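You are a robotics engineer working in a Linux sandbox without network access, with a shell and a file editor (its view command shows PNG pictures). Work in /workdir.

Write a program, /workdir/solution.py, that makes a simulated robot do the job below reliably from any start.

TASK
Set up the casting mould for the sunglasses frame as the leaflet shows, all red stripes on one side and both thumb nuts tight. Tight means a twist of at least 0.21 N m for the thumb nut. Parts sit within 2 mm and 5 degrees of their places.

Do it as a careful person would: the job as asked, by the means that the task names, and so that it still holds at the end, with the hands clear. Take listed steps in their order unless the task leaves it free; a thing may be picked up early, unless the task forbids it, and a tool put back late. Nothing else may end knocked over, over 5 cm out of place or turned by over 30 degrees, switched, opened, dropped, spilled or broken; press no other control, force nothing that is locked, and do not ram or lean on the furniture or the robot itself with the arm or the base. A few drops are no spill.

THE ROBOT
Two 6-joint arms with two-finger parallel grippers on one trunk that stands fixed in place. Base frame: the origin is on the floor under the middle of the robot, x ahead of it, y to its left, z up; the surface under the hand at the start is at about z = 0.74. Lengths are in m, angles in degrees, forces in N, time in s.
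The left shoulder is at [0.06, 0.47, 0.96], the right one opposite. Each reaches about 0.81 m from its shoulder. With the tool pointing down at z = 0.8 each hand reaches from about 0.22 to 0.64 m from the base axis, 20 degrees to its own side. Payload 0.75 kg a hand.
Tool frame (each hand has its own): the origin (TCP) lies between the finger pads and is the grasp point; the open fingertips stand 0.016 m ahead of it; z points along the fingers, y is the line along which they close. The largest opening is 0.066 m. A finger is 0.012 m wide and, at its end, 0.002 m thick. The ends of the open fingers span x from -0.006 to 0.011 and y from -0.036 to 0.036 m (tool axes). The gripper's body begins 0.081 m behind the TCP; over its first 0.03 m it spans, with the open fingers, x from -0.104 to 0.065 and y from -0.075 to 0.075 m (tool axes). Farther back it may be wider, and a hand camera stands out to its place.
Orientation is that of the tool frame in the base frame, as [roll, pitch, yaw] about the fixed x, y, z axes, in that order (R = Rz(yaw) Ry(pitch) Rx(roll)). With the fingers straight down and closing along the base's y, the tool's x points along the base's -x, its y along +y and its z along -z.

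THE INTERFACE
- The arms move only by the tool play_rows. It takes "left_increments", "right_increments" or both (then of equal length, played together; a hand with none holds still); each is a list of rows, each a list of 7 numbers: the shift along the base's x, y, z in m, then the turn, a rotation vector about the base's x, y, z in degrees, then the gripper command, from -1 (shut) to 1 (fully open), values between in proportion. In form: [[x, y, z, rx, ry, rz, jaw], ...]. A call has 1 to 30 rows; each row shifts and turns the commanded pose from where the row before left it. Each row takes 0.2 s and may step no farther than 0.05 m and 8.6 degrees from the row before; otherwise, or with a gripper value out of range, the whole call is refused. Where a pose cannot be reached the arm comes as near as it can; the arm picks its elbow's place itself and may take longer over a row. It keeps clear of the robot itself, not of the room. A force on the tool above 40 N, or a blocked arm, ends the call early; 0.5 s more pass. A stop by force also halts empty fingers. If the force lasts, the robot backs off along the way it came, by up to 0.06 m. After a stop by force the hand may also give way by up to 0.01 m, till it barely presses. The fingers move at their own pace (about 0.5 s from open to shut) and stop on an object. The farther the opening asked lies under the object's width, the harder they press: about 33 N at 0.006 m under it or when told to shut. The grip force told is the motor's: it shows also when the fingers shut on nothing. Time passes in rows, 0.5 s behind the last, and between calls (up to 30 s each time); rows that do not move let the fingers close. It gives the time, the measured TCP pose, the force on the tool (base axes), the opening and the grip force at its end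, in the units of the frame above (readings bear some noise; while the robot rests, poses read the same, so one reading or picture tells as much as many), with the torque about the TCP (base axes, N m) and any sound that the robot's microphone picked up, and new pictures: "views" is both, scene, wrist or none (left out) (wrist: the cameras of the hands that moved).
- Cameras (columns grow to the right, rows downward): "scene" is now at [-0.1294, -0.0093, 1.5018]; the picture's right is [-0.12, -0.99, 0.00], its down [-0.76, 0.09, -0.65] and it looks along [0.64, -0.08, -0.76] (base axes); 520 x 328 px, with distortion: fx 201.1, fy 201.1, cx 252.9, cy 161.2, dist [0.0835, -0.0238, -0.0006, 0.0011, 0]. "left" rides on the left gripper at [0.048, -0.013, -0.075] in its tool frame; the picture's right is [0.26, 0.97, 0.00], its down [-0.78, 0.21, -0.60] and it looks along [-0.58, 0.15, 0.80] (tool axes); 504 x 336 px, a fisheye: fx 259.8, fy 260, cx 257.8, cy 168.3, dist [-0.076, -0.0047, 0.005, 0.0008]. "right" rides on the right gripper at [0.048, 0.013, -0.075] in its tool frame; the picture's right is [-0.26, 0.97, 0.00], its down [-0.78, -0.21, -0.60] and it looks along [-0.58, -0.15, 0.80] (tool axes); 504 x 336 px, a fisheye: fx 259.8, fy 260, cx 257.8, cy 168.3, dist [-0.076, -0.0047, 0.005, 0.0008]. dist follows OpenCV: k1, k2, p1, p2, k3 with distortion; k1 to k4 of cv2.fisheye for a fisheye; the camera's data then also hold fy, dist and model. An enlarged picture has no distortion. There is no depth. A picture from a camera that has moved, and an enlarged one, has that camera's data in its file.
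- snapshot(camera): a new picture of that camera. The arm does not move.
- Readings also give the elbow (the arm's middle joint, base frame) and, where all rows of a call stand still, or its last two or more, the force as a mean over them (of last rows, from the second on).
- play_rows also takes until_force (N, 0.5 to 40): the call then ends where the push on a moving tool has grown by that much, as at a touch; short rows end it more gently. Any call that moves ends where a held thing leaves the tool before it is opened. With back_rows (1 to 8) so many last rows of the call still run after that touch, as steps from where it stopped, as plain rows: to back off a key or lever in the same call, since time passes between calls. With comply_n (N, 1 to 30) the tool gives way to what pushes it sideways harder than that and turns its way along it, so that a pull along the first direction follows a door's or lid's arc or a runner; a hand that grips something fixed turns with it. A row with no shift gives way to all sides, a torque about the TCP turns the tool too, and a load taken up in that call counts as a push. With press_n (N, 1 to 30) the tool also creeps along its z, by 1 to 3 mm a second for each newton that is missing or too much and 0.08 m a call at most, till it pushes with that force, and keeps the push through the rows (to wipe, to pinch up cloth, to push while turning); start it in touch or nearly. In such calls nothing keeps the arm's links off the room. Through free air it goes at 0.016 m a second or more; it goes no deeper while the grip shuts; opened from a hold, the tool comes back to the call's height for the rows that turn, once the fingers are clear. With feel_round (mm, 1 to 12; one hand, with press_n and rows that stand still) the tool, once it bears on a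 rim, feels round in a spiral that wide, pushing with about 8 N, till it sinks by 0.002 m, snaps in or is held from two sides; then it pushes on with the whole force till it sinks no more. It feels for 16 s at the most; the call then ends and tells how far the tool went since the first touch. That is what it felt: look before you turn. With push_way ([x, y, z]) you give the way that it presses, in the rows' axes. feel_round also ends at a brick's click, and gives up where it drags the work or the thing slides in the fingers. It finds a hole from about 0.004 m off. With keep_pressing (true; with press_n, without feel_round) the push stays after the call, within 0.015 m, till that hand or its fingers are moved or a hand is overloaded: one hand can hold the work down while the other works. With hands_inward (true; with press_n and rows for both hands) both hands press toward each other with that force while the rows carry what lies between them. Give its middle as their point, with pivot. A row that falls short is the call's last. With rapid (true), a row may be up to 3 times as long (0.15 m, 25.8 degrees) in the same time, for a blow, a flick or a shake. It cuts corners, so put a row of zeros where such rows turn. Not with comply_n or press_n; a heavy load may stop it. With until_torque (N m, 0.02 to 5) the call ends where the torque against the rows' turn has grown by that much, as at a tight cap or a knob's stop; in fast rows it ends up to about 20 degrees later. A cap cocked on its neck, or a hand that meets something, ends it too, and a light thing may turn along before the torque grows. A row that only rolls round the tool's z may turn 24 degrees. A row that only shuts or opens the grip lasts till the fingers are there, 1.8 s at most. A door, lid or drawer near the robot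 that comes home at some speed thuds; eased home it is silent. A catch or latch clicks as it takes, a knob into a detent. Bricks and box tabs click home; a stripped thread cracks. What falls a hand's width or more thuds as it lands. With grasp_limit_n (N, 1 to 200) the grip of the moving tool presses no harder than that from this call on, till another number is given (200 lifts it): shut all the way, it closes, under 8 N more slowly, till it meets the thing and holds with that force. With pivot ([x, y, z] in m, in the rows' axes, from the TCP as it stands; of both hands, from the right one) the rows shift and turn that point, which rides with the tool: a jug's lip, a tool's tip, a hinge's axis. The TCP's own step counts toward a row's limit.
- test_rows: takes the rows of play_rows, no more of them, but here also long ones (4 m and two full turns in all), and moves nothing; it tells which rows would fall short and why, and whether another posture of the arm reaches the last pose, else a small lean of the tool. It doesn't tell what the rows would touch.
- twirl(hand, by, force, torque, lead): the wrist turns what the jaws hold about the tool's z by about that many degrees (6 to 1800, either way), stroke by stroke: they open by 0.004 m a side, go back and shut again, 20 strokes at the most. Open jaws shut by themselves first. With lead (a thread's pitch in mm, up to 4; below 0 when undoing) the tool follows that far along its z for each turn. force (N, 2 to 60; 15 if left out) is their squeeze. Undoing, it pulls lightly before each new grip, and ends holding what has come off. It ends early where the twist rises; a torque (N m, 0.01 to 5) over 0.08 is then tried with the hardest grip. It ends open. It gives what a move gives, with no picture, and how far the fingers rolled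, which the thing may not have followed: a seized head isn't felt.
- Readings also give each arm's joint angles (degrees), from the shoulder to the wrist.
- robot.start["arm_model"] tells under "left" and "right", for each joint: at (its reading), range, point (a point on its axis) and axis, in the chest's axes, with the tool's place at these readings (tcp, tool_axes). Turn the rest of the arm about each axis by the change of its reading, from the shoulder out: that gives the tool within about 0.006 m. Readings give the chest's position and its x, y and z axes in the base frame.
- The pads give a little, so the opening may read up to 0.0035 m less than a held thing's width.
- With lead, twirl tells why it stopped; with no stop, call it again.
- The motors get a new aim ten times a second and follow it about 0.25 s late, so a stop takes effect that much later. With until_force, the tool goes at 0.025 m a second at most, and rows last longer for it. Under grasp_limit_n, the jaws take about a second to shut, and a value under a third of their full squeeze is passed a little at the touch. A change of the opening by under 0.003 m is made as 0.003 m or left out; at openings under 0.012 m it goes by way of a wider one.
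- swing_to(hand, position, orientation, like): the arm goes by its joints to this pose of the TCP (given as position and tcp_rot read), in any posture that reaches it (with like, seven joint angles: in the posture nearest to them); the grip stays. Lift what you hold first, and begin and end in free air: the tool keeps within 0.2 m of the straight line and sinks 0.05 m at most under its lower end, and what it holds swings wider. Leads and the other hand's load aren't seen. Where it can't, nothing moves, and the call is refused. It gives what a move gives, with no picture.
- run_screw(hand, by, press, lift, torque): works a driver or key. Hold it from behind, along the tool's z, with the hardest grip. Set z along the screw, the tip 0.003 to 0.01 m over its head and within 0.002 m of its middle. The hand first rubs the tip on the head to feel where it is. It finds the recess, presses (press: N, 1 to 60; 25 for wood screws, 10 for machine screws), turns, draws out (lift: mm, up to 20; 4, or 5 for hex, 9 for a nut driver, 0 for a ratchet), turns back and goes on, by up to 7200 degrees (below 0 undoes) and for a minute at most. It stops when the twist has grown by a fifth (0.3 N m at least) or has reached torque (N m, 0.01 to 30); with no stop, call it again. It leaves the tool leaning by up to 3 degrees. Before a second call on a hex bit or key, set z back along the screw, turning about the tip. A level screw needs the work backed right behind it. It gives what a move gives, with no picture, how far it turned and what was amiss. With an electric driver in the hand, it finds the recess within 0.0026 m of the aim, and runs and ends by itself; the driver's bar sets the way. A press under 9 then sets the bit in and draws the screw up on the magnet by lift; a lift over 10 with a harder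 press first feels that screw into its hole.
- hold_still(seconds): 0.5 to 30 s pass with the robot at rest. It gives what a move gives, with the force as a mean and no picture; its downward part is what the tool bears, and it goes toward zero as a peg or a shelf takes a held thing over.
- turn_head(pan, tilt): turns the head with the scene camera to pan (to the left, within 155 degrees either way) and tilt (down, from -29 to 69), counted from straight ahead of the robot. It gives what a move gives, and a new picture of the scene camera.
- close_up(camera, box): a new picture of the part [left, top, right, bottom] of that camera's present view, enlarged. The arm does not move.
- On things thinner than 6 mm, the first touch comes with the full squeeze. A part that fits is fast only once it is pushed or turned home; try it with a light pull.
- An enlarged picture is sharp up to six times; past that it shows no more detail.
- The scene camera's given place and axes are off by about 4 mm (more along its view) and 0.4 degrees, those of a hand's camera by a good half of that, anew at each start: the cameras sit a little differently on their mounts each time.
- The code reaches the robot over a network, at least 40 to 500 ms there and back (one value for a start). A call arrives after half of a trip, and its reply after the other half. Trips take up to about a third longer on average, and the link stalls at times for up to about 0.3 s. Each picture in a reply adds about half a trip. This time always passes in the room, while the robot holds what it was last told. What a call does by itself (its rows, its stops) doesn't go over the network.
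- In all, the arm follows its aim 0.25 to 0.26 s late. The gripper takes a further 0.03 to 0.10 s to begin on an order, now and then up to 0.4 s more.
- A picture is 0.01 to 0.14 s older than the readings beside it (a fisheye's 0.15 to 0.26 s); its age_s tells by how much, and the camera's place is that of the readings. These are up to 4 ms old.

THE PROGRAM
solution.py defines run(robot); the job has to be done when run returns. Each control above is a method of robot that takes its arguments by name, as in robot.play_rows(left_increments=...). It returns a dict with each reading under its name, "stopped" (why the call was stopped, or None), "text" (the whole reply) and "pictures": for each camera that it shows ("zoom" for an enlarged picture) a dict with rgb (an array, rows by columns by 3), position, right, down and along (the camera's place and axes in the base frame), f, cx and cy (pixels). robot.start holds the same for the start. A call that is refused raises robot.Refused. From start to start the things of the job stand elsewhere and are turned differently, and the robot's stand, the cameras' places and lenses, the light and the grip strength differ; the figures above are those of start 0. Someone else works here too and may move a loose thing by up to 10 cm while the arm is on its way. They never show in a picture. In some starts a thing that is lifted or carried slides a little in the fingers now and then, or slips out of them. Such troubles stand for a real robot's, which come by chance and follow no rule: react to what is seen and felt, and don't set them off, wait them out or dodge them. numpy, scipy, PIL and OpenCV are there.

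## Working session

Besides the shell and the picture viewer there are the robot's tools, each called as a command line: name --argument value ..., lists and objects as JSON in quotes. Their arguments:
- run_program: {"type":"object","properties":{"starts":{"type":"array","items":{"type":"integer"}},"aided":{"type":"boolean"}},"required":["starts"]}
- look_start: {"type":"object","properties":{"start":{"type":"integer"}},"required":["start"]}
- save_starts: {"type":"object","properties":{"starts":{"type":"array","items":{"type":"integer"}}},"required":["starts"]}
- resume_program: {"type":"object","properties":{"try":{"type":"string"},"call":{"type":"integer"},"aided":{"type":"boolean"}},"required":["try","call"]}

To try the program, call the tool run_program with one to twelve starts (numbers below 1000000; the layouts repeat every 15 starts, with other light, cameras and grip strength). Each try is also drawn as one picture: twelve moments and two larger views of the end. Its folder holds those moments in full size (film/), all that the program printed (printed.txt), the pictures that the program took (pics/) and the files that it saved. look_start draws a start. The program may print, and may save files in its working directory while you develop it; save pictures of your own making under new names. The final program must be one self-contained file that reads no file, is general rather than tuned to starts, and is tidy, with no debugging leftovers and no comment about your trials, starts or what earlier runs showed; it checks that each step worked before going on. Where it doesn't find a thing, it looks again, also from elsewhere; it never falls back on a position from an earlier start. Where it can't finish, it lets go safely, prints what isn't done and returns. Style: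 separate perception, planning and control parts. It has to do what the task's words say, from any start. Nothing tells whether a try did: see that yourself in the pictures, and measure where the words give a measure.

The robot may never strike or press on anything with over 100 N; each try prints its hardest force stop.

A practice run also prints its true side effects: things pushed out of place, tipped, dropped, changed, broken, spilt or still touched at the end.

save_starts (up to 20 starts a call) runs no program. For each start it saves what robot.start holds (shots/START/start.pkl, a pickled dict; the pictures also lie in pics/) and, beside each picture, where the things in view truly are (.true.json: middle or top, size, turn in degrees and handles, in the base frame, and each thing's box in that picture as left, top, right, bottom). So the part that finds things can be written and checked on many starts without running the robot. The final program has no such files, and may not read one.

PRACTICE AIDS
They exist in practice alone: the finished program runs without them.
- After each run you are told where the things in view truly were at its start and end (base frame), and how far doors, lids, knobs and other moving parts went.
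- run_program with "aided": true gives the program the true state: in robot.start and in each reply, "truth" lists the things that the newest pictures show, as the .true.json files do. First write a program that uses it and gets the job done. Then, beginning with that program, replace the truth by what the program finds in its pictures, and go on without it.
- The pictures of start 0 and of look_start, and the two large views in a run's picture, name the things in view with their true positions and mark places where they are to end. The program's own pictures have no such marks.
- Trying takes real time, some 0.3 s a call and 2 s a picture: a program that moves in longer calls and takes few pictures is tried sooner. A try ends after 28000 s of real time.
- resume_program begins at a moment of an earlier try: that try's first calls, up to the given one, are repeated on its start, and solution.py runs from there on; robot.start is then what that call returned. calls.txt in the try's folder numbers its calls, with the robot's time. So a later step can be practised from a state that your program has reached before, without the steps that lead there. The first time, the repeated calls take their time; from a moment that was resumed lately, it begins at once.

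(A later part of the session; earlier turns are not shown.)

run_program --starts '[200,201,202,203,204,206]'

```text
start 200: the program ran to its end; ended at 3176 s after 1365 calls; force stops 0; side effects: none; picture: runs/040_start200/film.png
truly, at the start (base frame, m): cavity plate middle [0.424, 0.258, 0.766], turned -100.0 degrees; cover plate middle [0.519, 0.242, 0.765], turned -100.0 degrees; clamp bar middle [0.598, 0.228, 0.763], turned -100.0 degrees; blue lens core middle [0.364, -0.425, 0.76], turned 65.0 degrees; yellow lens core middle [0.405, -0.236, 0.763], turned 31.0 degrees; nose core middle [0.499, -0.481, 0.747], turned 152.0 degrees; hinge insert middle [0.365, -0.325, 0.751], turned -17.0 degrees; guide pin middle [0.446, -0.459, 0.751], turned -62.0 degrees; core pin middle [0.464, -0.387, 0.759], turned -90.0 degrees; thick washer middle [0.521, -0.233, 0.761], turned -90.0 degrees; vent riser middle [0.554, -0.19, 0.762], turned -87.0 degrees; hinge insert middle [0.486, -0.191, 0.751], turned -115.0 degrees; guide pin middle [0.464, -0.346, 0.756], turned -90.0 degrees; thick washer middle [0.521, -0.289, 0.761], turned -90.0 degrees; vent riser middle [0.587, -0.403, 0.767], turned -90.0 degrees; pouring funnel middle [0.633, -0.313, 0.762], turned -157.0 degrees
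truly, at the end (base frame, m): cavity plate middle [0.38, -0.041, 0.761], turned -96.0 degrees; cover plate middle [0.38, -0.041, 0.774], turned -96.0 degrees; clamp bar middle [0.38, -0.042, 0.784], turned -97.0 degrees; blue lens core middle [0.384, -0.007, 0.769], turned -96.0 degrees; yellow lens core middle [0.376, -0.075, 0.769], turned -97.0 degrees; nose core middle [0.371, -0.04, 0.769], turned 84.0 degrees; guide pin middle [0.351, -0.12, 0.769], turned 19.0 degrees; thick washer middle [0.369, -0.138, 0.79], turned -34.0 degrees; vent riser middle [0.355, -0.107, 0.795], turned 118.0 degrees; hinge insert middle [0.398, 0.026, 0.769], turned 83.0 degrees; guide pin middle [0.409, 0.038, 0.769], turned 131.0 degrees; thick washer middle [0.39, 0.055, 0.79], turned 104.0 degrees; vent riser middle [0.37, 0.028, 0.795], turned 39.0 degrees; pouring funnel middle [0.397, -0.043, 0.795], turned 172.0 degrees; thumb nut middle [0.37, -0.138, 0.8], turned -174.0 degrees; thumb nut middle [0.391, 0.055, 0.8], turned -143.0 degrees
Setback: the riser is not where it was.

start 201: the program ran to its end; ended at 3088 s after 1461 calls; force stops 0; side effects: none; picture: runs/040_start201/film.png
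truly, at the start (base frame, m): cavity plate middle [0.369, 0.177, 0.766], turned -66.0 degrees; cover plate middle [0.457, 0.217, 0.765], turned -66.0 degrees; clamp bar middle [0.53, 0.249, 0.763], turned -66.0 degrees; blue lens core middle [0.378, -0.372, 0.763], turned -143.0 degrees; yellow lens core middle [0.352, -0.266, 0.763], turned -141.0 degrees; nose core middle [0.55, -0.42, 0.763], turned 111.0 degrees; hinge insert middle [0.414, -0.273, 0.756], turned -90.0 degrees; thick washer middle [0.471, -0.283, 0.761], turned -90.0 degrees; vent riser middle [0.508, -0.23, 0.754], turned -162.0 degrees; hinge insert middle [0.315, -0.353, 0.751], turned 174.0 degrees; core pin middle [0.326, -0.506, 0.751], turned 135.0 degrees; thick washer middle [0.471, -0.339, 0.761], turned -90.0 degrees; vent riser middle [0.537, -0.453, 0.767], turned -90.0 degrees; pouring funnel middle [0.605, -0.349, 0.752], turned 95.0 degrees; thumb nut middle [0.416, -0.478, 0.759], turned 26.0 degrees; thumb nut middle [0.584, -0.476, 0.752], turned 109.0 degrees
truly, at the end (base frame, m): cavity plate middle [0.38, -0.094, 0.761], turned -95.0 degrees; cover plate middle [0.38, -0.095, 0.774], turned -95.0 degrees; clamp bar middle [0.38, -0.094, 0.784], turned -95.0 degrees; blue lens core middle [0.383, -0.061, 0.769], turned -95.0 degrees; yellow lens core middle [0.377, -0.129, 0.769], turned -96.0 degrees; nose core middle [0.371, -0.093, 0.769], turned -95.0 degrees; hinge insert middle [0.397, -0.027, 0.769], turned -95.0 degrees; guide pin middle [0.353, -0.174, 0.769], turned -156.0 degrees; thick washer middle [0.371, -0.191, 0.79], turned 93.0 degrees; vent riser middle [0.358, -0.161, 0.795], turned 10.0 degrees; hinge insert middle [0.385, -0.163, 0.769],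 turned -95.0 degrees; guide pin middle [0.408, -0.015, 0.769], turned 31.0 degrees; thick washer middle [0.389, 0.002, 0.79], turned 103.0 degrees; vent riser middle [0.37, -0.025, 0.795], turned 8.0 degrees; pouring funnel middle [0.398, -0.096, 0.795], turned 121.0 degrees; thumb nut middle [0.389, 0.003, 0.8], turned -104.0 degrees
Setback: the core pin does not go into its place.
Setback: the hinge insert does not go into its place.
Setback: the guide pin does not go into its place.
Setback: the guide pin does not go into its place.

start 202: the program ran to its end; ended at 3127 s after 1421 calls; force stops 0; side effects: none; picture: runs/040_start202/film.png
truly, at the start (base frame, m): cavity plate middle [0.446, 0.26, 0.766], turned -81.0 degrees; cover plate middle [0.542, 0.274, 0.765], turned -81.0 degrees; clamp bar middle [0.621, 0.286, 0.763], turned -81.0 degrees; blue lens core middle [0.5, -0.463, 0.758], turned 180.0 degrees; yellow lens core middle [0.41, -0.311, 0.763], turned 82.0 degrees; hinge insert middle [0.366, -0.446, 0.751], turned 76.0 degrees; guide pin middle [0.367, -0.285, 0.751], turned -19.0 degrees; core pin middle [0.464, -0.387, 0.759], turned -90.0 degrees; thick washer middle [0.521, -0.233, 0.761], turned -90.0 degrees; vent riser middle [0.647, -0.402, 0.746], turned -84.0 degrees; hinge insert middle [0.464, -0.264, 0.756], turned -90.0 degrees; guide pin middle [0.464, -0.346, 0.756], turned -90.0 degrees; core pin middle [0.497, -0.193, 0.754], turned -99.0 degrees; thick washer middle [0.521, -0.289, 0.761], turned -90.0 degrees; vent riser middle [0.587, -0.403, 0.767], turned -90.0 degrees; pouring funnel middle [0.587, -0.325, 0.767], turned -90.0 degrees
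truly, at the end (base frame, m): cavity plate middle [0.389, -0.047, 0.761], turned -95.0 degrees; cover plate middle [0.389, -0.047, 0.774], turned -95.0 degrees; clamp bar middle [0.389, -0.046, 0.784], turned -95.0 degrees; blue lens core middle [0.392, -0.012, 0.769], turned -95.0 degrees; yellow lens core middle [0.386, -0.081, 0.769], turned -95.0 degrees; nose core middle [0.38, -0.046, 0.769], turned 85.0 degrees; thick washer middle [0.38, -0.143, 0.79], turned -3.0 degrees; vent riser middle [0.367, -0.113, 0.795], turned 155.0 degrees; guide pin middle [0.416, 0.033, 0.769], turned 136.0 degrees; thick washer middle [0.397, 0.05, 0.79], turned 38.0 degrees; vent riser middle [0.378, 0.023, 0.795], turned -29.0 degrees; pouring funnel middle [0.407, -0.049, 0.795], turned 72.0 degrees; thumb nut middle [0.397, 0.05, 0.8], turned -81.0 degrees; thumb nut middle [0.381, -0.143, 0.8], turned 179.0 degrees; right mould parts board middle [0.499, -0.325, 0.751], turned -90.0 degrees; left mould parts board middle [0.53, 0.272, 0.749], turned -81.0 degrees
Setback: the right arm was stopped: stopped in row 14 (right hand): the held thing left the tool; the commanded pose is now the measured one.
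Setback: the nose core does not go into its place.
Setback: the guide pin does not go into its place.
Setback: the guide pin does not go into its place.

start 203: the program ran to its end; ended at 3850 s after 1568 calls; force stops 0; side effects: none; picture: runs/040_start203/film.png
truly, at the start (base frame, m): cavity plate middle [0.445, 0.233, 0.766], turned -90.0 degrees; cover plate middle [0.542, 0.234, 0.765], turned -90.0 degrees; clamp bar middle [0.622, 0.234, 0.763], turned -90.0 degrees; blue lens core middle [0.389, -0.394, 0.763], turned 147.0 degrees; yellow lens core middle [0.466, -0.364, 0.763], turned 97.0 degrees; nose core middle [0.655, -0.257, 0.747], turned -59.0 degrees; guide pin middle [0.396, -0.456, 0.751], turned 134.0 degrees; core pin middle [0.365, -0.22, 0.754], turned -64.0 degrees; vent riser middle [0.634, -0.179, 0.746], turned -29.0 degrees; hinge insert middle [0.409, -0.193, 0.751], turned -97.0 degrees; guide pin middle [0.428, -0.458, 0.751], turned -151.0 degrees; core pin middle [0.556, -0.457, 0.751], turned -173.0 degrees; thick washer middle [0.521, -0.289, 0.761], turned -90.0 degrees; vent riser middle [0.633, -0.33, 0.762], turned 65.0 degrees; pouring funnel middle [0.501, -0.48, 0.752], turned -113.0 degrees; thumb nut middle [0.609, -0.42, 0.759], turned -31.0 degrees
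truly, at the end (base frame, m): cavity plate middle [0.393, -0.059, 0.761], turned -92.0 degrees; cover plate middle [0.393, -0.059, 0.774], turned -92.0 degrees; clamp bar middle [0.393, -0.058, 0.784], turned -92.0 degrees; blue lens core middle [0.394, -0.024, 0.769], turned -92.0 degrees; yellow lens core middle [0.392, -0.093, 0.769], turned -92.0 degrees; nose core middle [0.384, -0.059, 0.769], turned 88.0 degrees; hinge insert middle [0.407, 0.009, 0.769], turned 87.0 degrees; thick washer middle [0.397, 0.039, 0.79], turned 41.0 degrees; vent riser middle [0.373, -0.126, 0.795], turned -166.0 degrees; thick washer middle [0.389, -0.155, 0.79], turned -46.0 degrees; vent riser middle [0.378, 0.009, 0.795], turned 106.0 degrees; pouring funnel middle [0.411, -0.06, 0.795], turned -70.0 degrees; thumb nut middle [0.389, -0.155, 0.8], turned -58.0 degrees; thumb nut middle [0.397, 0.039, 0.8], turned 23.0 degrees; right mould parts board middle [0.498, -0.325, 0.751], turned -90.0 degrees
Setback: the right arm was stopped: stopped in row 5 (right hand): the held thing left the tool; the commanded pose is now the measured one.
Setback: the hinge insert does not go into its place.
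Setback: the nose core does not go into its place.
Setback: the nose core does not go into its place.
Setback: the guide pin does not go into its place.
Setback: the thumb nut does not go into its place.
Setback: the right arm was stopped: stopped in row 16 (right hand): the held thing left the tool; the commanded pose is now the measured one.
Setback: the right arm was stopped: stopped in row 15 (right hand): the held thing left the tool; the commanded pose is now the measured one.

start 204: the program ran to its end; ended at 2785 s after 1397 calls; force stops 0; side effects: none; picture: runs/040_start204/film.png
truly, at the start (base frame, m): cavity plate middle [0.434, 0.229, 0.766], turned -66.0 degrees; cover plate middle [0.522, 0.269, 0.765], turned -66.0 degrees; clamp bar middle [0.595, 0.301, 0.763], turned -66.0 degrees; blue lens core middle [0.407, -0.399, 0.763], turned -90.0 degrees; yellow lens core middle [0.392, -0.212, 0.763], turned 48.0 degrees; nose core middle [0.389, -0.471, 0.747], turned 150.0 degrees; hinge insert middle [0.367, -0.264, 0.751], turned -107.0 degrees; core pin middle [0.364, -0.347, 0.754], turned -83.0 degrees; vent riser middle [0.573, -0.184, 0.746], turned 129.0 degrees; hinge insert middle [0.634, -0.335, 0.751], turned -79.0 degrees; thick washer middle [0.521, -0.289, 0.761], turned -90.0 degrees; vent riser middle [0.527, -0.473, 0.746], turned 179.0 degrees; pouring funnel middle [0.631, -0.247, 0.762], turned 63.0 degrees; thumb nut middle [0.633, -0.377, 0.752], turned -134.0 degrees; thumb nut middle [0.529, -0.376, 0.759], turned 8.0 degrees; right mould parts board middle [0.499, -0.325, 0.751], turned -90.0 degrees
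truly, at the end (base frame, m): cavity plate middle [0.382, -0.04, 0.761], turned -91.0 degrees; cover plate middle [0.382, -0.04, 0.774], turned -91.0 degrees; clamp bar middle [0.382, -0.041, 0.784], turned -91.0 degrees; blue lens core middle [0.382, -0.006, 0.769], turned -91.0 degrees; yellow lens core middle [0.382, -0.074, 0.769], turned -91.0 degrees; nose core middle [0.373, -0.04, 0.769], turned 90.0 degrees; hinge insert middle [0.394, 0.027, 0.769], turned 89.0 degrees; guide pin middle [0.403, 0.041, 0.769], turned 163.0 degrees; thick washer middle [0.384, 0.056, 0.79], turned 95.0 degrees; vent riser middle [0.364, -0.108, 0.795], turned -43.0 degrees; thick washer middle [0.381, -0.137, 0.79], turned -19.0 degrees; vent riser middle [0.366, 0.028, 0.795], turned -46.0 degrees; pouring funnel middle [0.4, -0.041, 0.795], turned 93.0 degrees; thumb nut middle [0.381, -0.137, 0.8], turned -5.0 degrees; thumb nut middle [0.384, 0.056, 0.8], turned -85.0 degrees; right mould parts board middle [0.499, -0.325, 0.751], turned -90.0 degrees

start 206: the program ran to its end; ended at 1581 s after 717 calls; force stops 0; side effects: none; picture: runs/040_start206/film.png
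truly, at the start (base frame, m): cavity plate middle [0.482, 0.224, 0.766], turned -106.0 degrees; cover plate middle [0.575, 0.197, 0.765], turned -106.0 degrees; clamp bar middle [0.651, 0.174, 0.763], turned -106.0 degrees; blue lens core middle [0.496, -0.403, 0.763], turned 49.0 degrees; yellow lens core middle [0.457, -0.301, 0.763], turned -90.0 degrees; nose core middle [0.467, -0.521, 0.75], turned -5.0 degrees; hinge insert middle [0.417, -0.262, 0.751], turned 81.0 degrees; core pin middle [0.416, -0.303, 0.754], turned 45.0 degrees; vent riser middle [0.48, -0.226, 0.746], turned 3.0 degrees; hinge insert middle [0.593, -0.509, 0.751], turned 12.0 degrees; guide pin middle [0.421, -0.386, 0.751], turned -88.0 degrees; core pin middle [0.416, -0.426, 0.754], turned -120.0 degrees; thick washer middle [0.571, -0.339, 0.761], turned -90.0 degrees; vent riser middle [0.637, -0.453, 0.767], turned -90.0 degrees; pouring funnel middle [0.683, -0.384, 0.762], turned 135.0 degrees; thumb nut middle [0.632, -0.328, 0.759], turned -61.0 degrees
truly, at the end (base frame, m): cavity plate middle [0.434, -0.092, 0.761], turned -90.0 degrees; cover plate middle [0.434, -0.093, 0.774], turned -90.0 degrees; clamp bar middle [0.648, 0.176, 0.763], turned -106.0 degrees; blue lens core middle [0.434, -0.058, 0.769], turned -90.0 degrees; yellow lens core middle [0.434, -0.127, 0.769], turned -90.0 degrees; nose core middle [0.425, -0.092, 0.769], turned 90.0 degrees; vent riser middle [0.411, -0.588, 0.746], turned 30.0 degrees; thick washer middle [0.571, -0.339, 0.761], turned -90.0 degrees; vent riser middle [0.637, -0.453, 0.767], turned -90.0 degrees; pouring funnel middle [0.683, -0.384, 0.762], turned 135.0 degrees; thumb nut middle [0.632, -0.328, 0.759], turned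 -61.0 degrees; thumb nut middle [0.649, -0.258, 0.759], turned 165.0 degrees; right mould parts board middle [0.549, -0.375, 0.751], turned -90.0 degrees
Setback: the guide pin does not go into its place.
Setback: the clamp bar cannot be put aside.
Setback: the clamp bar cannot be put aside.
Setback: the clamp bar cannot be put aside.
Setback: the clamp bar cannot be put aside.
Setback: the clamp bar cannot be put aside.
Setback: the clamp bar cannot be put aside.
Setback: the clamp bar cannot be put aside.
Setback: the clamp bar cannot be put aside.
Setback: the clamp bar cannot be put aside.
Setback: the clamp bar cannot be put aside.
Setback: the clamp bar cannot be put aside.
Setback: the clamp bar cannot be put aside.
Setback: the clamp bar cannot be put aside.
Setback: the clamp bar cannot be put aside.
Setback: the clamp bar cannot be put aside.
Setback: the clamp bar cannot be put aside.
Setback: the clamp bar cannot be put aside.
Setback: the clamp bar cannot be put aside.
Setback: the clamp bar cannot be put aside.
Setback: the clamp bar cannot be put aside.
Setback: the clamp bar cannot be put aside.
Setback: the clamp bar cannot be put aside.
Setback: the clamp bar cannot be put aside.
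Setback: the clamp bar cannot be put aside.
Stopped: the clamp bar does not get to its place.
Setback: the clamp bar cannot be put aside.
Not done: the clamp bar at (0, 0) mm on the bolster plate.
Not done: the washer at (-97, 0) mm on the bolster plate.
Not done: the washer at (97, 0) mm on the bolster plate.
Not done: the thumb nut at (-97, 0) mm on the bolster plate.
Not done: the thumb nut at (97, 0) mm on the bolster plate.
Not done: the funnel at (0, 18) mm on the bolster plate.
Not done: the riser at (-68, -17) mm on the bolster plate.
Not done: the riser at (68, -17) mm on the bolster plate.
```

```bash
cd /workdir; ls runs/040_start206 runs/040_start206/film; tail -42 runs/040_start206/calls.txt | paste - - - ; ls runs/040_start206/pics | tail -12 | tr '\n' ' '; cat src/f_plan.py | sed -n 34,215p
```

```text
runs/040_start206:
calls.txt
film
film.png
pics
printed.txt
solution.py

runs/040_start206/film:
00_0s.png
01_30s.png
02_89s.png
03_128s.png
04_253s.png
05_360s.png
06_559s.png
07_774s.png
08_957s.png
09_1122s.png
10_1387s.png
11_1581s.png
676 1517.3 s play_rows	677 1518.7 s play_rows	678 1520.0 s play_rows
679 1521.4 s play_rows	680 1522.8 s play_rows	681 1524.2 s play_rows
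682 1525.5 s play_rows	683 1526.8 s play_rows	684 1528.2 s play_rows
685 1529.5 s play_rows	686 1530.8 s play_rows	687 1532.2 s play_rows
688 1533.5 s play_rows	689 1534.9 s play_rows	690 1536.2 s play_rows
691 1537.6 s play_rows	692 1539.0 s play_rows	693 1540.3 s play_rows
694 1541.6 s play_rows	695 1543.0 s play_rows	696 1544.3 s play_rows
697 1545.7 s play_rows	698 1547.0 s play_rows	699 1548.4 s play_rows
700 1549.8 s play_rows	701 1551.1 s play_rows	702 1552.5 s play_rows
703 1553.8 s play_rows	704 1555.2 s play_rows	705 1556.5 s play_rows
706 1557.9 s play_rows	707 1559.2 s play_rows	708 1560.5 s play_rows
709 1561.9 s play_rows	710 1563.2 s play_rows	711 1564.6 s play_rows
712 1565.9 s play_rows	713 1569.5 s play_rows	714 1570.8 s play_rows
715 1572.6 s play_rows	716 1577.0 s play_rows	717 1581.2 s play_rows
705_left.json 705_left.png 706_zoom.json 706_zoom.png 708_left.json 708_left.png 709_zoom.json 709_zoom.png 721_left.json 721_left.png 722_zoom.json 722_zoom.png class Grip:
    """The tool's pose in a part's frame, the point that pinches, and the line along which the part is so wide.

    A grip that has been taken is never just as planned, and may come nearer the table by its slack.
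    """

    def __init__(self, pose, point, line, width, cost=0.0, slack=0.0):
        self.pose, self.point, self.line, self.width, self.cost, self.slack = pose, point, line, width, cost, slack

    def squeezed(self, held, flat=True):
        """The part's pose in the tool's frame, once the fingers have centred it and, as a rule, laid it flat against them."""
        place = apply(held, apply(self.pose, self.point))
        turn = rotation(np.cross(held[:3, :3] @ self.line, [0, 1, 0]) * flat)
        return frame(turn, place * [1, 0, 1]) @ frame(None, -place) @ held

    def opening(self, spare):
        return np.clip(self.width + 2 * spare, 12.5 * MM, OPEN)


@functools.cache
def grips_of(kind):
    """Each pinch, pitched all round the line along which the fingers close, with their middle or a corner.

    A pinch close to a part's underside would hold only its edge from that side, and is left out.
    """
    grips = []
    pitches = np.r_[-180:-60:10, -60:61:5, 70:180:10] * DEG
    swaps, offsets = (0, 1) if len(kind.turns) == 1 else (0,), (0,) if kind.large else (0, -2.5, 2.5)
    for (rank, (place, bearing, width)), pitch, roll, swapped, along in itertools.product(
            enumerate(kind.pinches), pitches, kind.rolls, swaps, offsets):
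        square = rot_z(bearing * DEG - np.pi / 2 + np.pi * swapped)
        axes = square @ rot_x(roll * DEG) @ rot_y(np.pi + pitch)
        point = PINCH + [along * MM, 0, 0]
        if np.cos(pitch) > 0 or place[2] > 2.5:
            grips.append(Grip(frame(axes, np.array(place) * MM - axes @ point), point, square[:, 1], width * MM,
                              0.08 * rank + 0.1 * abs(along) + 0.06 * abs(roll) + 0.2 * np.sin(pitch) ** 2))
    return grips


def strain(model, poses):
    """How awkward tool poses are for an arm; without end where it can't take them."""
    q = model.joints_for(poses)
    leeway = model.leeway(q)
    cost = (np.maximum(1 - leeway / (np.array([10, 10, 25, 40, 20, 25]) * DEG), 0) ** 2).sum(-1) + (q[..., 3] / 2) ** 2
    grazing = np.maximum(0.9 + poses[..., 2, :3] @ unit(PINCH - model.given_mount[:3, 3]), 0)
    cost += 0.6 * (1 + poses[..., 2, 2]) + 3 * poses[..., 2, 1] ** 2 + 2 * grazing ** 2
    for pose in model.shunned:
        near = np.linalg.norm(poses[..., :3, 3] - pose[:3, 3], axis=-1) < 0.09
        cost += 0.5 * near * np.exp((np.sum(poses[..., :3, :3] * pose[:3, :3], axis=(-2, -1)) - 3) / (25 * DEG) ** 2)
    return np.where(leeway.min(-1) > 0, cost, np.inf)


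def way_in(tool):
    """The steepest way up between the fingers."""
    return unit(UP - tool[2, 1] * tool[:3, 1])


class Station:
    """Every way in which either hand can hold a part at one place, each with its cost. Room is checked on demand.

    The hand comes from `lift` above the place, and need not go lower than `slip` above it.
    """

    def __init__(self, models, kind, grips, pose, obstacles, lift=40 * MM, slip=0.0, spare=3 * MM):
        self.models, self.grips, self.poses, self.obstacles = models, grips, pose @ kind.alike, obstacles
        self.lift, self.slip, self.spare, self.checked = lift, slip, spare, set()
        holds = np.array([grip.pose for grip in grips])
        upward = np.einsum("ai,gij->gaj", self.poses[:, 2], holds)
        upward[..., 3] += np.array([grip.slack for grip in grips])[:, None]
        usable = (upward[..., 2] < -0.45) & (np.abs(upward[..., 1]) < 0.55)
        usable[usable] = (upward[usable] @ np.c_[PALM.corners, np.ones(len(PALM.corners))].T).min(1) > TABLE + 2 * MM
        grip, turn = np.nonzero(usable)
        tools = self.poses[turn] @ holds[grip]
        self.costs = np.full((len(models), *usable.shape), np.inf, np.float32)
        for costs, model in zip(self.costs, models):
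            costs[usable] = 0.7 * strain(model, tools) + 0.3 * strain(model, raised(tools, lift))

    def is_sound(self, arm, grip):
        """Whether the cheapest hold with this arm and grip is known to have room; if not, it is looked into."""
        index = arm, grip, self.costs[arm, grip].argmin()
        if index in self.checked:
            return True
        model, tool, room = self.models[arm], self.poses[index[2]] @ self.grips[grip].pose, 3 * MM
        for height in (self.slip or self.grips[grip].slack, 0.2 * self.lift, 0.5 * self.lift, self.lift):
            if room > 0:
                q = model.joints_for(shifted(tool, height * way_in(tool)))
                room = clearance(arm_bodies(model, q, self.grips[grip].opening(self.spare)), self.obstacles, room)
        if room < 0.3 * MM:
            self.costs[index] = np.inf
        else:
            self.costs[index] += 0.8 * (1 - room / (3 * MM)) ** 2 + 1.5 * self.catches(tool, self.grips[grip])
        self.checked.add(index)
        return False

    def catches(self, tool, grip):
        """Whether the fingers, if they come a little low, would shut on what the part rests on."""
        shut, wide = (clearance(hand_bodies(raised(tool, self.slip - 1.5 * MM), width, None), self.obstacles, 1 * MM)
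                      for width in (grip.width - 1.4 * MM, grip.opening(self.spare)))
        return shut < 0 < wide

    def pose_for(self, arm, grip):
        return self.poses[self.costs[arm, grip].argmin()]


class InHand(Station):
    """A part that one hand already holds, by the first of the grips."""

    def __init__(self, arm, grips):
        self.poses, self.costs = np.eye(4)[None], np.full((2, len(grips), 1), np.inf, np.float32)
        self.costs[arm, 0] = 0

    def is_sound(self, arm, grip):
        return True


class Move:
    """A part's way from one place to the next in one grip."""

    def __init__(self, side, grip, start, end, final, cost):
        self.side, self.grip, self.start, self.end, self.final, self.cost = side, grip, start, end, final, cost


def cheapest_path(costs):
    """The cheapest way from the first stop to the second, with its cost."""
    total, before = dijkstra(np.where(np.isfinite(costs), costs, 0), indices=0, return_predecessors=True)
    path = [1]
    while np.isfinite(total[1]) and path[0] != 0:
        path.insert(0, before[path[0]])
    return path, total[1]


def first_move(stations, grips):
    """The first move on the cheapest way from the first station to the second, by way of the others."""
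    extra = np.tile([grip.cost + 0.6 for grip in grips], 2).astype(np.float32)
    holds = np.array([station.costs.min(2).ravel() for station in stations])
    legs = np.array([(holds + (hold + extra)).min(1) for hold in holds])
    while True:
        path, cost = cheapest_path(legs)
        if not np.isfinite(cost):
            return None
        choices = [divmod((holds[a] + holds[b] + extra).argmin(), len(grips)) for a, b in zip(path, path[1:])]
        doubtful = next((stop for leg, choice in enumerate(choices) for stop in path[leg:leg + 2]
                         if not stations[stop].is_sound(*choice)), None)
        if doubtful is None:
            arm, grip = choices[0]
            return Move(SIDES[arm], grips[grip], *(stations[stop].pose_for(arm, grip) for stop in path[:2]), len(path) == 2, cost)
        holds[doubtful] = stations[doubtful].costs.min(2).ravel()
        legs[doubtful] = legs[:, doubtful] = (holds + (holds[doubtful] + extra)).min(1)


def open_spots(models, table, things, radius):
    """Places on the table with room to set a part down and take it anew, for both hands and for each."""
    taken = np.zeros(table.CELLS, bool)
    for thing in things:
        taken |= table.covered_by(apply(thing.pose, thing.solid.corners))
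    room, rim = (ndimage.distance_transform_edt(free) * table.CELL for free in (~taken, table.top))
    room = np.minimum(room, rim + 25 * MM) * (rim > radius + 25 * MM)
    merit = np.interp(room - radius, [0, 0.012, 0.05], [-1, 0.012, 0.05]) - 0.3 * np.maximum(0.33 - table.places[..., 0], 0)
    spots = []
    for near, arms in (((0.33, -0.02), [0, 1]), ((0.35, -0.14), [0]), ((0.38, -0.42), [0]), ((0.35, 0.1), [1])):
        reach = np.max([np.linalg.norm(table.places - models[arm].shoulder[:2], axis=-1) for arm in arms], axis=0)
        cost = 0.2 * np.linalg.norm((table.places - near) * [0.5, 1], axis=-1) + 0.5 * np.maximum(reach - 0.56, 0)
        spots.append(table.places.reshape(-1, 2)[(merit - cost).argmax()])
    return spots


def plan_move(models, thing, grips, start, seat, obstacles, spots):
    """The next move on a part's way to its seat, or without a seat to an open spot."""
    kind = thing.kind

    def stop_at(spot, rest, yaw):
        station = Station(models, kind, grips, flat_frame(*spot, TABLE, yaw) @ rest, obstacles)
        station.costs += 0.15 + 0.6 * (seat is None and rest[2, 2] < 0.99)
        return station

    def stops():
        if kind.large:
            return [Station(models, kind, grips, thing.pose if thing.home is None else thing.home, obstacles)]
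        return [stop_at(spot, rest, yaw) for spot in spots() for rest in kind.rests
                for yaw in np.arange(0, 360, 360 if kind.round and abs(rest[2, 2]) > 0.99 else 20) * DEG]

    if seat is None:
```

View /workdir/runs/040_start206/film.png

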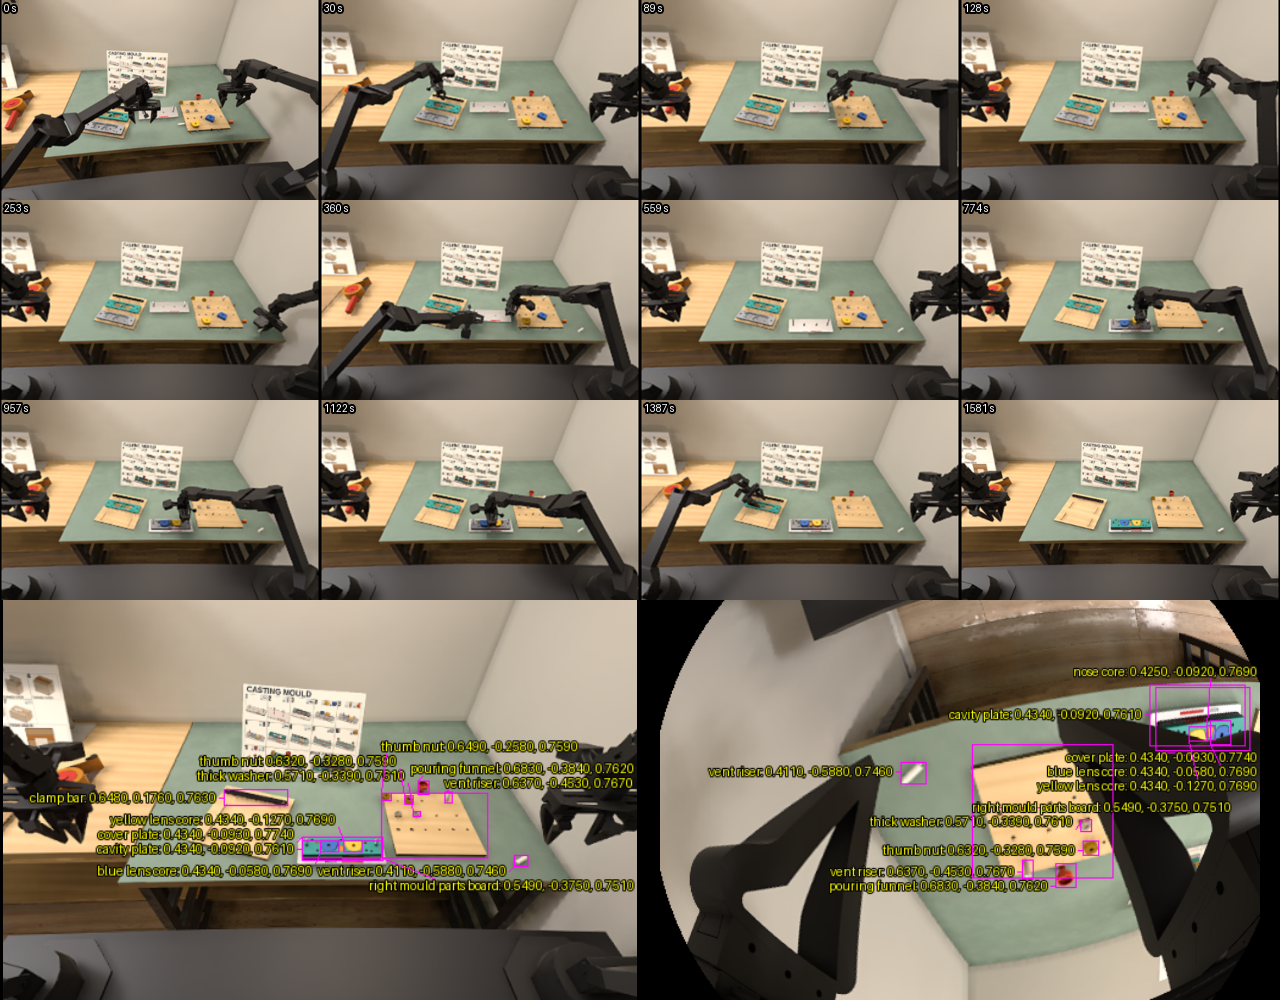

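```bash
cd /workdir && sed -n 215,232p src/f_plan.py; grep -n "^BAR\|^COVER\|^CAVITY" -A3 src/c_parts.py | cut -c1-170; grep -n "class Kind" -A32 src/c_parts.py; grep -h "plan clamp bar" runs/0{29,30,31,32,34,35,39}_*/notes.txt /dev/null -H | sed -E 's/runs.//; s/.notes.txt:\[[0-9|]+\] */ /; s/ +/ /g' | cut -c1-150
```

```text
    if seat is None:
        moves = [first_move([start, stop], grips) for stop in stops()]
        return min(filter(None, moves), key=lambda move: move.cost, default=None)
    ends = [start, Station(models, kind, grips, seat, obstacles, kind.entry + 20 * MM, kind.slip, 2.5 * MM)]
    move = first_move(ends, grips)
    return move if move and move.cost < 3 else first_move(ends + stops(), grips)


def turning_stroke(models, nut, obstacles):
    """The arm, and the poses of the tool in the nut's frame, for a clockwise turn of up to 320 degrees."""
    step, options = 7.5 * DEG, []
    upright = -np.arctan2(PINCH[0], PINCH[2] + ArmModel.HAND)
    for model, lean in itertools.product(models, upright + np.array([0, 10, -10, 17, -17, 25, -25, 33, -33]) * DEG):
        axes = [rot_z(-step * k) @ rot_y(np.pi + lean) for k in range(96)]
        holds = np.array([frame(each, UP * (1.5 + 5 * abs(np.sin(lean))) * MM - each @ PINCH) for each in axes])
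        q = model.joints_for(nut @ holds)
        free = (model.leeway(q) > np.array([3, 2, 9, 60, 12, 5]) * DEG).all(1) & (np.abs(q - np.roll(q, 1, 0)).max(1) < 4 * step)
        for k in np.flatnonzero(free[:48]):
135:CAVITY = Kind("cavity plate", "grey", cavity_shape(), [((0, 0, z), 90, 60) for z in (4.5, 6, 8)], 56, 2)
136:COVER = Kind("cover plate", "teal", cover_shape(), [((0, 0, z), 90, 60) for z in (4, 5.5, 7)], 42, 2)
137:BAR = Kind("clamp bar", "black", bar_shape(), [((0, 0, z), 90, 18) for z in (3, 4.5)], 30, 8,
138-           rolls=(0, -10, 10, -19, 19, -26, 26))
139-WASHER = Kind("washer", "pale", Solid(0.7).prism(circle(10), 0, 5, 0.3, 0.3).hole(circle(4.35), 5, 1, True), on_axis(20, 0.8, 2),
140-              22, 4, ROUND, True)
3:class Kind:
4-    """A sort of part: its shape, the turns that leave it alike, and where the fingertips may pinch it.
5-
6-    A pinch is a point in the part, the bearing of the line along which the fingers close, and the width there.
7-    `entry` is how far the part travels from the mouth of its place to its seat, and `slip` how much of that
8-    it may go by itself. `lies` holds the other ways in which it rests: tipped by an angle towards a bearing.
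9-    """
10-
11-    def __init__(self, name, colour, solid, pinches, entry, slip, folds=1, flips=False, lies=(), rolls=(0,), cap=99):
12-        self.name, self.colour, self.solid, self.pinches, self.rolls = name, colour, solid.finish(), pinches, rolls
13-        self.entry, self.slip, self.round, self.large = entry * MM, slip * MM, folds > 2, solid.radius > 0.05
14-        rests = [rot_y(tilt * DEG) @ rot_z(-bearing * DEG) for tilt, bearing in ((0, 0), *lies)]
15-        self.rests = np.array([frame(axes, -(axes @ solid.middle) * [1, 1, 0] - UP * (solid.corners @ axes[2]).min())
16-                               for axes in rests])
17-        self.height, self.cap = solid.corners[:, 2].max(), cap * MM
18-        self.turns = np.array([frame(rot_z(2 * np.pi * k / folds)) for k in range(folds)])
19-        self.alike = np.r_[self.turns, frame(rot_y(np.pi), UP * self.height) @ self.turns] if flips else self.turns
20-
21-    @functools.cached_property
22-    def probes(self):
23-        """Points within the part, and points a little outside it."""
24-        low, high = self.solid.corners.min(0) - 4 * MM, self.solid.corners.max(0) + 4 * MM
25-        points = np.random.default_rng(0).uniform(low, high, (6000, 3))
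26-        depth = np.min([(points @ planes[:, :3].T + planes[:, 3]).max(1) for planes in self.solid.planes], axis=0)
27-        shows = points[:, 2] > self.height - self.cap
28-        return points[shows & (depth < 0)][:60], points[shows & (depth > 1.5 * MM) & (depth < 4 * MM)][:60]
29-
30-
31-class Thing:
32-    """A body in the room.
33-
34-    A part knows where it was first picked up, its step of the leaflet once it is in the mould, whether that is done,
35-    how often it was found sitting badly and, for a nut, whether it has met its seat and how many strokes proved it tight.
029_start11 plan clamp bar left cost 3.91 w18 final True lean 27>27 q [ -59. 57. 53. 6. 42. -147.] end [416. -91. 780.]
029_start11 replan clamp bar left cost 0.99 w18 final True lean 24>24 q [ -57. 59. 47. -2. 48. -142.] end [416. -91. 780.]
029_start11 plan clamp bar right cost 0.68 w18 final True lean 3>0 q [ 48. 45. 71. -2. 63. -42.] end [417. -90. 780.]
029_start11 replan clamp bar right cost 0.60 w18 final True lean 0>0 q [ 47. 45. 72. -1. 63. -42.] end [417. -90. 780.]
029_start11 replan clamp bar right cost 0.60 w18 final True lean 0>0 q [ 47. 45. 71. -1. 63. -42.] end [417. -89. 780.]
029_start14 plan clamp bar left cost 0.72 w18 final True lean 15>15 q [ -52. 55. 53. -13. 59. -140.] end [397. -41. 780.]
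029_start14 replan clamp bar left cost 0.64 w18 final True lean 15>15 q [ -53. 54. 55. -12. 58. -140.] end [397. -41. 780.]
029_start6 plan clamp bar left cost 1.08 w18 final True lean 31>30 q [ -53. 59. 50. -23. 50. -128.] end [402. -93. 780.]
029_start6 replan clamp bar left cost 0.77 w18 final True lean 31>31 q [ -53. 58. 52. -24. 48. -127.] end [402. -93. 780.]
029_start8 plan clamp bar left cost 1.06 w18 final True lean 25>25 q [ -52. 51. 65. -19. 46. -130.] end [400. -45. 780.]
029_start8 replan clamp bar left cost 0.69 w18 final True lean 26>26 q [ -52. 50. 67. -19. 43. -129.] end [400. -45. 780.]
030_start10 plan clamp bar left cost 1.08 w18 final True lean 30>30 q [ -52. 58. 52. -28. 49. -128.] end [400. -93. 780.]
030_start10 replan clamp bar left cost 0.78 w18 final True lean 30>30 q [ -52. 58. 52. -27. 49. -128.] end [400. -93. 780.]
030_start13 plan clamp bar left cost 0.83 w18 final True lean 20>20 q [ -52. 52. 60. -17. 51. -136.] end [402. -39. 780.]
030_start13 replan clamp bar left cost 0.66 w18 final True lean 21>21 q [ -52. 52. 62. -17. 49. -135.] end [402. -39. 780.]
030_start16 plan clamp bar left cost 0.94 w18 final True lean 30>30 q [ -55. 58. 52. -19. 49. -128.] end [399. -93. 780.]
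030_start16 replan clamp bar left cost 0.73 w18 final True lean 31>31 q [ -55. 57. 54. -20. 47. -127.] end [399. -93. 780.]
030_start18 plan clamp bar left cost 3.27 w18 final True lean 27>27 q [ -53. 53. 60. 4. 39. -140.] end [463. -44. 780.]
030_start18 replan clamp bar left cost 0.86 w18 final True lean 26>26 q [ -52. 54. 57. -2. 43. -135.] end [463. -44. 780.]
030_start2 plan clamp bar left cost 0.74 w18 final True lean 15>15 q [ -54. 56. 51. -9. 61. -139.] end [402. -44. 780.]
030_start2 replan clamp bar left cost 0.67 w18 final True lean 15>15 q [ -54. 56. 52. -9. 60. -139.] end [402. -44. 780.]
030_start9 plan clamp bar left cost 0.73 w18 final True lean 15>15 q [ -53. 56. 51. -11. 62. -138.] end [398. -45. 780.]
030_start9 replan clamp bar left cost 0.69 w18 final True lean 15>15 q [ -53. 56. 51. -11. 63. -138.] end [398. -45. 780.]
031_start0 plan clamp bar left cost 1.47 w18 final True lean 18>18 q [ -56. 52. 61. -1. 50. -142.] end [402. -46. 780.]
031_start0 replan clamp bar left cost 0.64 w18 final True lean 16>16 q [ -54. 54. 55. -9. 57. -137.] end [402. -46. 780.]
031_start12 plan clamp bar left cost 4.06 w18 final True lean 29>30 q [-64. 59. 49. 22. 46. 20.] end [414. -91. 780.]
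031_start12 replan clamp bar left cost 1.50 w18 final True lean 28>28 q [-63. 59. 48. 21. 47. 21.] end [414. -91. 780.]
031_start12 plan clamp bar right cost 0.69 w18 final True lean 2>0 q [ 46. 44. 72. 3. 63. -46.] end [415. -91. 780.]
031_start12 replan clamp bar right cost 0.60 w18 final True lean 2>2 q [ 46. 45. 70. 3. 66. -46.] end [415. -91. 780.]
031_start12 replan clamp bar right cost 1.10 w18 final True lean 1>1 q [ 46. 45. 71. 3. 65. -46.] end [414. -91. 780.]
031_start4 plan clamp bar left cost 0.75 w18 final True lean 20>20 q [ -53. 53. 58. -14. 55. -133.] end [398. -46. 780.]
031_start4 replan clamp bar left cost 0.65 w18 final True lean 20>20 q [ -53. 53. 59. -14. 54. -133.] end [398. -46. 780.]
031_start5 plan clamp bar left cost 0.75 w18 final True lean 15>15 q [ -54. 54. 56. -10. 56. -140.] end [400. -35. 780.]
031_start5 replan clamp bar left cost 0.63 w18 final True lean 15>15 q [ -54. 54. 57. -9. 55. -141.] end [400. -35. 780.]
031_start7 plan clamp bar left cost 0.76 w18 final True lean 20>20 q [ -52. 53. 58. -15. 57. -129.] end [404. -44. 780.]
031_start7 replan clamp bar left cost 0.66 w18 final True lean 20>20 q [ -52. 53. 57. -16. 57. -130.] end [404. -44. 780.]
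031_start9 plan clamp bar left cost 0.70 w18 final True lean 15>15 q [ -53. 55. 54. -11. 61. -138.] end [395. -42. 780.]
031_start9 replan clamp bar left cost 0.64 w18 final True lean 15>15 q [ -53. 55. 54. -11. 61. -138.] end [395. -42. 780.]
032_start21 plan clamp bar left cost 1.00 w18 final True lean 30>30 q [ -54. 57. 53. -22. 47. -131.] end [398. -93. 780.]
032_start21 replan clamp bar left cost 0.72 w18 final True lean 30>30 q [ -55. 57. 55. -20. 45. -132.] end [398. -93. 780.]
032_start23 plan clamp bar left cost 1.08 w18 final True lean 25>25 q [ -52. 51. 65. -19. 46. -130.] end [400. -44. 780.]
032_start23 replan clamp bar left cost 0.68 w18 final True lean 25>25 q [ -52. 50. 67. -17. 43. -131.] end [400. -44. 780.]
032_start26 plan clamp bar left cost 3.34 w18 final True lean 27>27 q [ -58. 57. 52. 5. 42. -147.] end [424. -91. 780.]
032_start26 replan clamp bar left cost 1.04 w18 final True lean 25>25 q [ -57. 59. 48. 1. 47. -144.] end [424. -91. 780.]
032_start29 plan clamp bar left cost 0.74 w18 final True lean 16>15 q [ -52. 55. 52. -13. 60. -139.] end [400. -42. 780.]
032_start29 replan clamp bar left cost 0.66 w18 final True lean 16>16 q [ -52. 55. 53. -14. 59. -139.] end [400. -42. 780.]
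032_start33 plan clamp bar left cost 2.95 w18 final True lean 27>27 q [ -52. 54. 58. 4. 40. -139.] end [471. -42. 780.]
032_start33 replan clamp bar left cost 0.97 w18 final True lean 26>26 q [ -51. 55. 56. -0. 43. -136.] end [471. -42. 780.]
032_start46 plan clamp bar left cost 1.00 w18 final True lean 30>30 q [ -55. 59. 50. -19. 50. -127.] end [400. -95. 780.]
032_start46 replan clamp bar left cost 0.76 w18 final True lean 30>30 q [ -55. 59. 52. -19. 48. -127.] end [400. -95. 780.]
034_start105 plan clamp bar left cost 1.47 w18 final True lean 18>18 q [ -56. 52. 61. -1. 50. -142.] end [405. -43. 780.]
034_start105 replan clamp bar left cost 0.64 w18 final True lean 16>16 q [ -53. 54. 54. -9. 58. -138.] end [405. -43. 780.]
034_start105 replan clamp bar left cost 1.14 w18 final True lean 16>16 q [ -53. 54. 55. -10. 58. -138.] end [405. -42. 780.]
034_start107 plan clamp bar left cost 0.75 w18 final True lean 15>15 q [ -54. 56. 51. -9. 61. -137.] end [400. -46. 780.]
034_start107 replan clamp bar left cost 0.67 w18 final True lean 15>15 q [ -54. 56. 52. -9. 60. -137.] end [400. -46. 780.]
034_start109 plan clamp bar left cost 0.75 w18 final True lean 20>20 q [ -52. 54. 57. -14. 56. -133.] end [399. -46. 780.]
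034_start109 replan clamp bar left cost 0.65 w18 final True lean 20>20 q [ -53. 53. 60. -12. 52. -133.] end [399. -46. 780.]
034_start110 plan clamp bar left cost 0.77 w18 final True lean 15>15 q [ -53. 54. 54. -11. 57. -139.] end [402. -36. 780.]
034_start110 replan clamp bar left cost 0.64 w18 final True lean 15>15 q [ -54. 55. 54. -10. 57. -139.] end [402. -36. 780.]
034_start112 plan clamp bar left cost 0.76 w18 final True lean 20>20 q [ -52. 52. 60. -16. 55. -129.] end [402. -41. 780.]
034_start112 replan clamp bar left cost 0.65 w18 final True lean 19>19 q [ -52. 52. 60. -14. 55. -131.] end [402. -41. 780.]
034_start114 plan clamp bar left cost 0.72 w18 final True lean 16>15 q [ -52. 55. 53. -11. 61. -138.] end [400. -42. 780.]
034_start114 plan clamp bar left cost 0.87 w18 final True lean 15>15 q [-53. 57. 49. -11. 63. 41.] end [400. -42. 780.]
034_start114 replan clamp bar left cost 1.04 w18 final True lean 14>14 q [-52. 60. 43. -13. 69. 41.] end [400. -42. 780.]
035_start106 plan clamp bar left cost 0.98 w18 final True lean 30>30 q [ -55. 59. 51. -19. 50. -127.] end [400. -95. 780.]
035_start106 replan clamp bar left cost 0.73 w18 final True lean 30>30 q [ -56. 58. 53. -18. 47. -127.] end [400. -95. 780.]
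035_start111 plan clamp bar left cost 1.16 w18 final True lean 30>30 q [ -54. 60. 48. -22. 50. -131.] end [403. -99. 780.]
035_start111 replan clamp bar left cost 0.85 w18 final True lean 30>30 q [ -54. 60. 49. -22. 49. -130.] end [403. -99. 780.]
035_start117 plan clamp bar left cost 4.32 w18 final True lean 32>32 q [ -62. 55. 58. 19. 35. -156.] end [419. -94. 780.]
035_start117 replan clamp bar left cost 1.91 w18 final True lean 22>22 q [ -56. 65. 35. -8. 58. -139.] end [419. -94. 780.]
035_start118 plan clamp bar left cost 0.73 w18 final True lean 16>15 q [ -53. 55. 52. -12. 59. -140.] end [401. -40. 780.]
035_start118 replan clamp bar left cost 0.66 w18 final True lean 15>15 q [ -53. 55. 53. -12. 59. -140.] end [401. -40. 780.]
039_start113 plan clamp bar left cost 1.15 w18 final True lean 25>25 q [ -52. 51. 65. -19. 46. -130.] end [401. -45. 780.]
039_start113 replan clamp bar left cost 0.69 w18 final True lean 25>25 q [ -52. 50. 66. -19. 44. -130.] end [401. -45. 780.]
039_start116 plan clamp bar right cost 0.67 w18 final True lean 10>10 q [ 49. 52. 58. -8. 77. 141.] end [428. -91. 780.]
039_start119 plan clamp bar left cost 0.74 w18 final True lean 15>15 q [ -52. 56. 52. -13. 60. -140.] end [404. -40. 780.]
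039_start119 replan clamp bar left cost 0.71 w18 final True lean 15>15 q [ -52. 57. 50. -14. 62. -140.] end [404. -40. 780.]
039_start119 replan clamp bar left cost 1.18 w18 final True lean 15>15 q [ -52. 56. 52. -13. 60. -141.] end [404. -40. 780.]
039_start123 plan clamp bar left cost 3.18 w18 final True lean 27>27 q [ -53. 53. 60. 3. 39. -138.] end [462. -45. 780.]
039_start123 replan clamp bar left cost 0.87 w18 final True lean 26>26 q [ -52. 55. 57. -2. 42. -134.] end [462. -45. 780.]
039_start124 plan clamp bar left cost 0.75 w18 final True lean 20>20 q [ -53. 54. 56. -14. 56. -134.] end [401. -48. 780.]
039_start124 replan clamp bar left cost 0.65 w18 final True lean 21>21 q [ -53. 53. 59. -13. 53. -134.] end [401. -48. 780.]
039_start130 plan clamp bar left cost 1.05 w18 final True lean 30>30 q [ -52. 57. 53. -28. 49. -127.] end [398. -93. 780.]
039_start130 replan clamp bar left cost 0.74 w18 final True lean 30>30 q [ -52. 56. 55. -27. 46. -127.] end [398. -93. 780.]
```

```bash
cd /workdir && python3 - <<'E'
import cv2,numpy as np,glob
d='/workdir/runs/040_start206/pics/'
fs=sorted(glob.glob(d+'*_left.png'))[-4:];print(fs)
ims=[cv2.imread(f) for f in fs]
cv2.imwrite('/workdir/v/a.png',cv2.resize(np.vstack([np.hstack(ims[:2]),np.hstack(ims[2:])]),None,fx=1.25,fy=1.25))
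E
grep -n "def board_shape" -A8 src/c_parts.py; grep -n "def bar_shape" -A8 src/c_parts.py; grep -n "^PINCH\|^TABLE\|BLOCKS\b.*=" src/a_base.py src/c_parts.py | head; grep -n "def leeway" -B2 -A10 src/a_base.py
```

```text
['/workdir/runs/040_start206/pics/681_left.png', '/workdir/runs/040_start206/pics/705_left.png', '/workdir/runs/040_start206/pics/708_left.png', '/workdir/runs/040_start206/pics/721_left.png']
111:def board_shape():
112-    return Solid(3).prism(box(250, 250), 0, 12).finish()
113-
114-
115-def peg_shape():
116-    """What stands up from the board of the small parts."""
117-    solid = Solid(0.8).turned([(3.3, 12), (3.3, 22)], 22, -28, True).turned([(3.3, 12), (3.3, 22)], 22, -89.5, True)
118-    return solid.prism(box(14.4, 21.6, 0, 22, 36), 12, 18.5).prism(box(14.4, 21.6, 0, 22, 92), 12, 18.5).finish()
119-
98:def bar_shape():
99-    solid = Solid(1.2).prism(box(220, 18, 3), 0, 8, top=0.6)
100-    return solid.hole(circle(4.65, -STUD), 8, 0.6).hole(circle(4.65, STUD), 8, 0.6)
101-
102-
103-def bolster_shape():
104-    solid = Solid(1.2).prism(box(248, 90, 6), 0, 14, top=0.5)
105-    for side in (-1, 1):
106-        solid.turned([(3.95, 14), (3.95, STUD_TOP - 1.8), (3, STUD_TOP)], STUD * side, stands=True)
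src/a_base.py:18:TABLE = 0.74
src/c_parts.py:55:BOARD, BLOCKS = 12 * MM, 19 * MM
src/c_parts.py:177:PINCH = np.array([4, 0, 15.5]) * MM
226-        return q
227-
228:    def leeway(self, q):
229-        """How far inside their limits the joints are."""
230-        return np.minimum(q - self.LOW, self.HIGH - q)
231-
232-    def reaches(self, pose):
233-        return self.leeway(self.joints_for(pose)).min(-1) > 0
234-
235-    def joints_at(self, picture):
236-        return self.backward(camera_frame(picture) @ inverse(self.given_mount))
```

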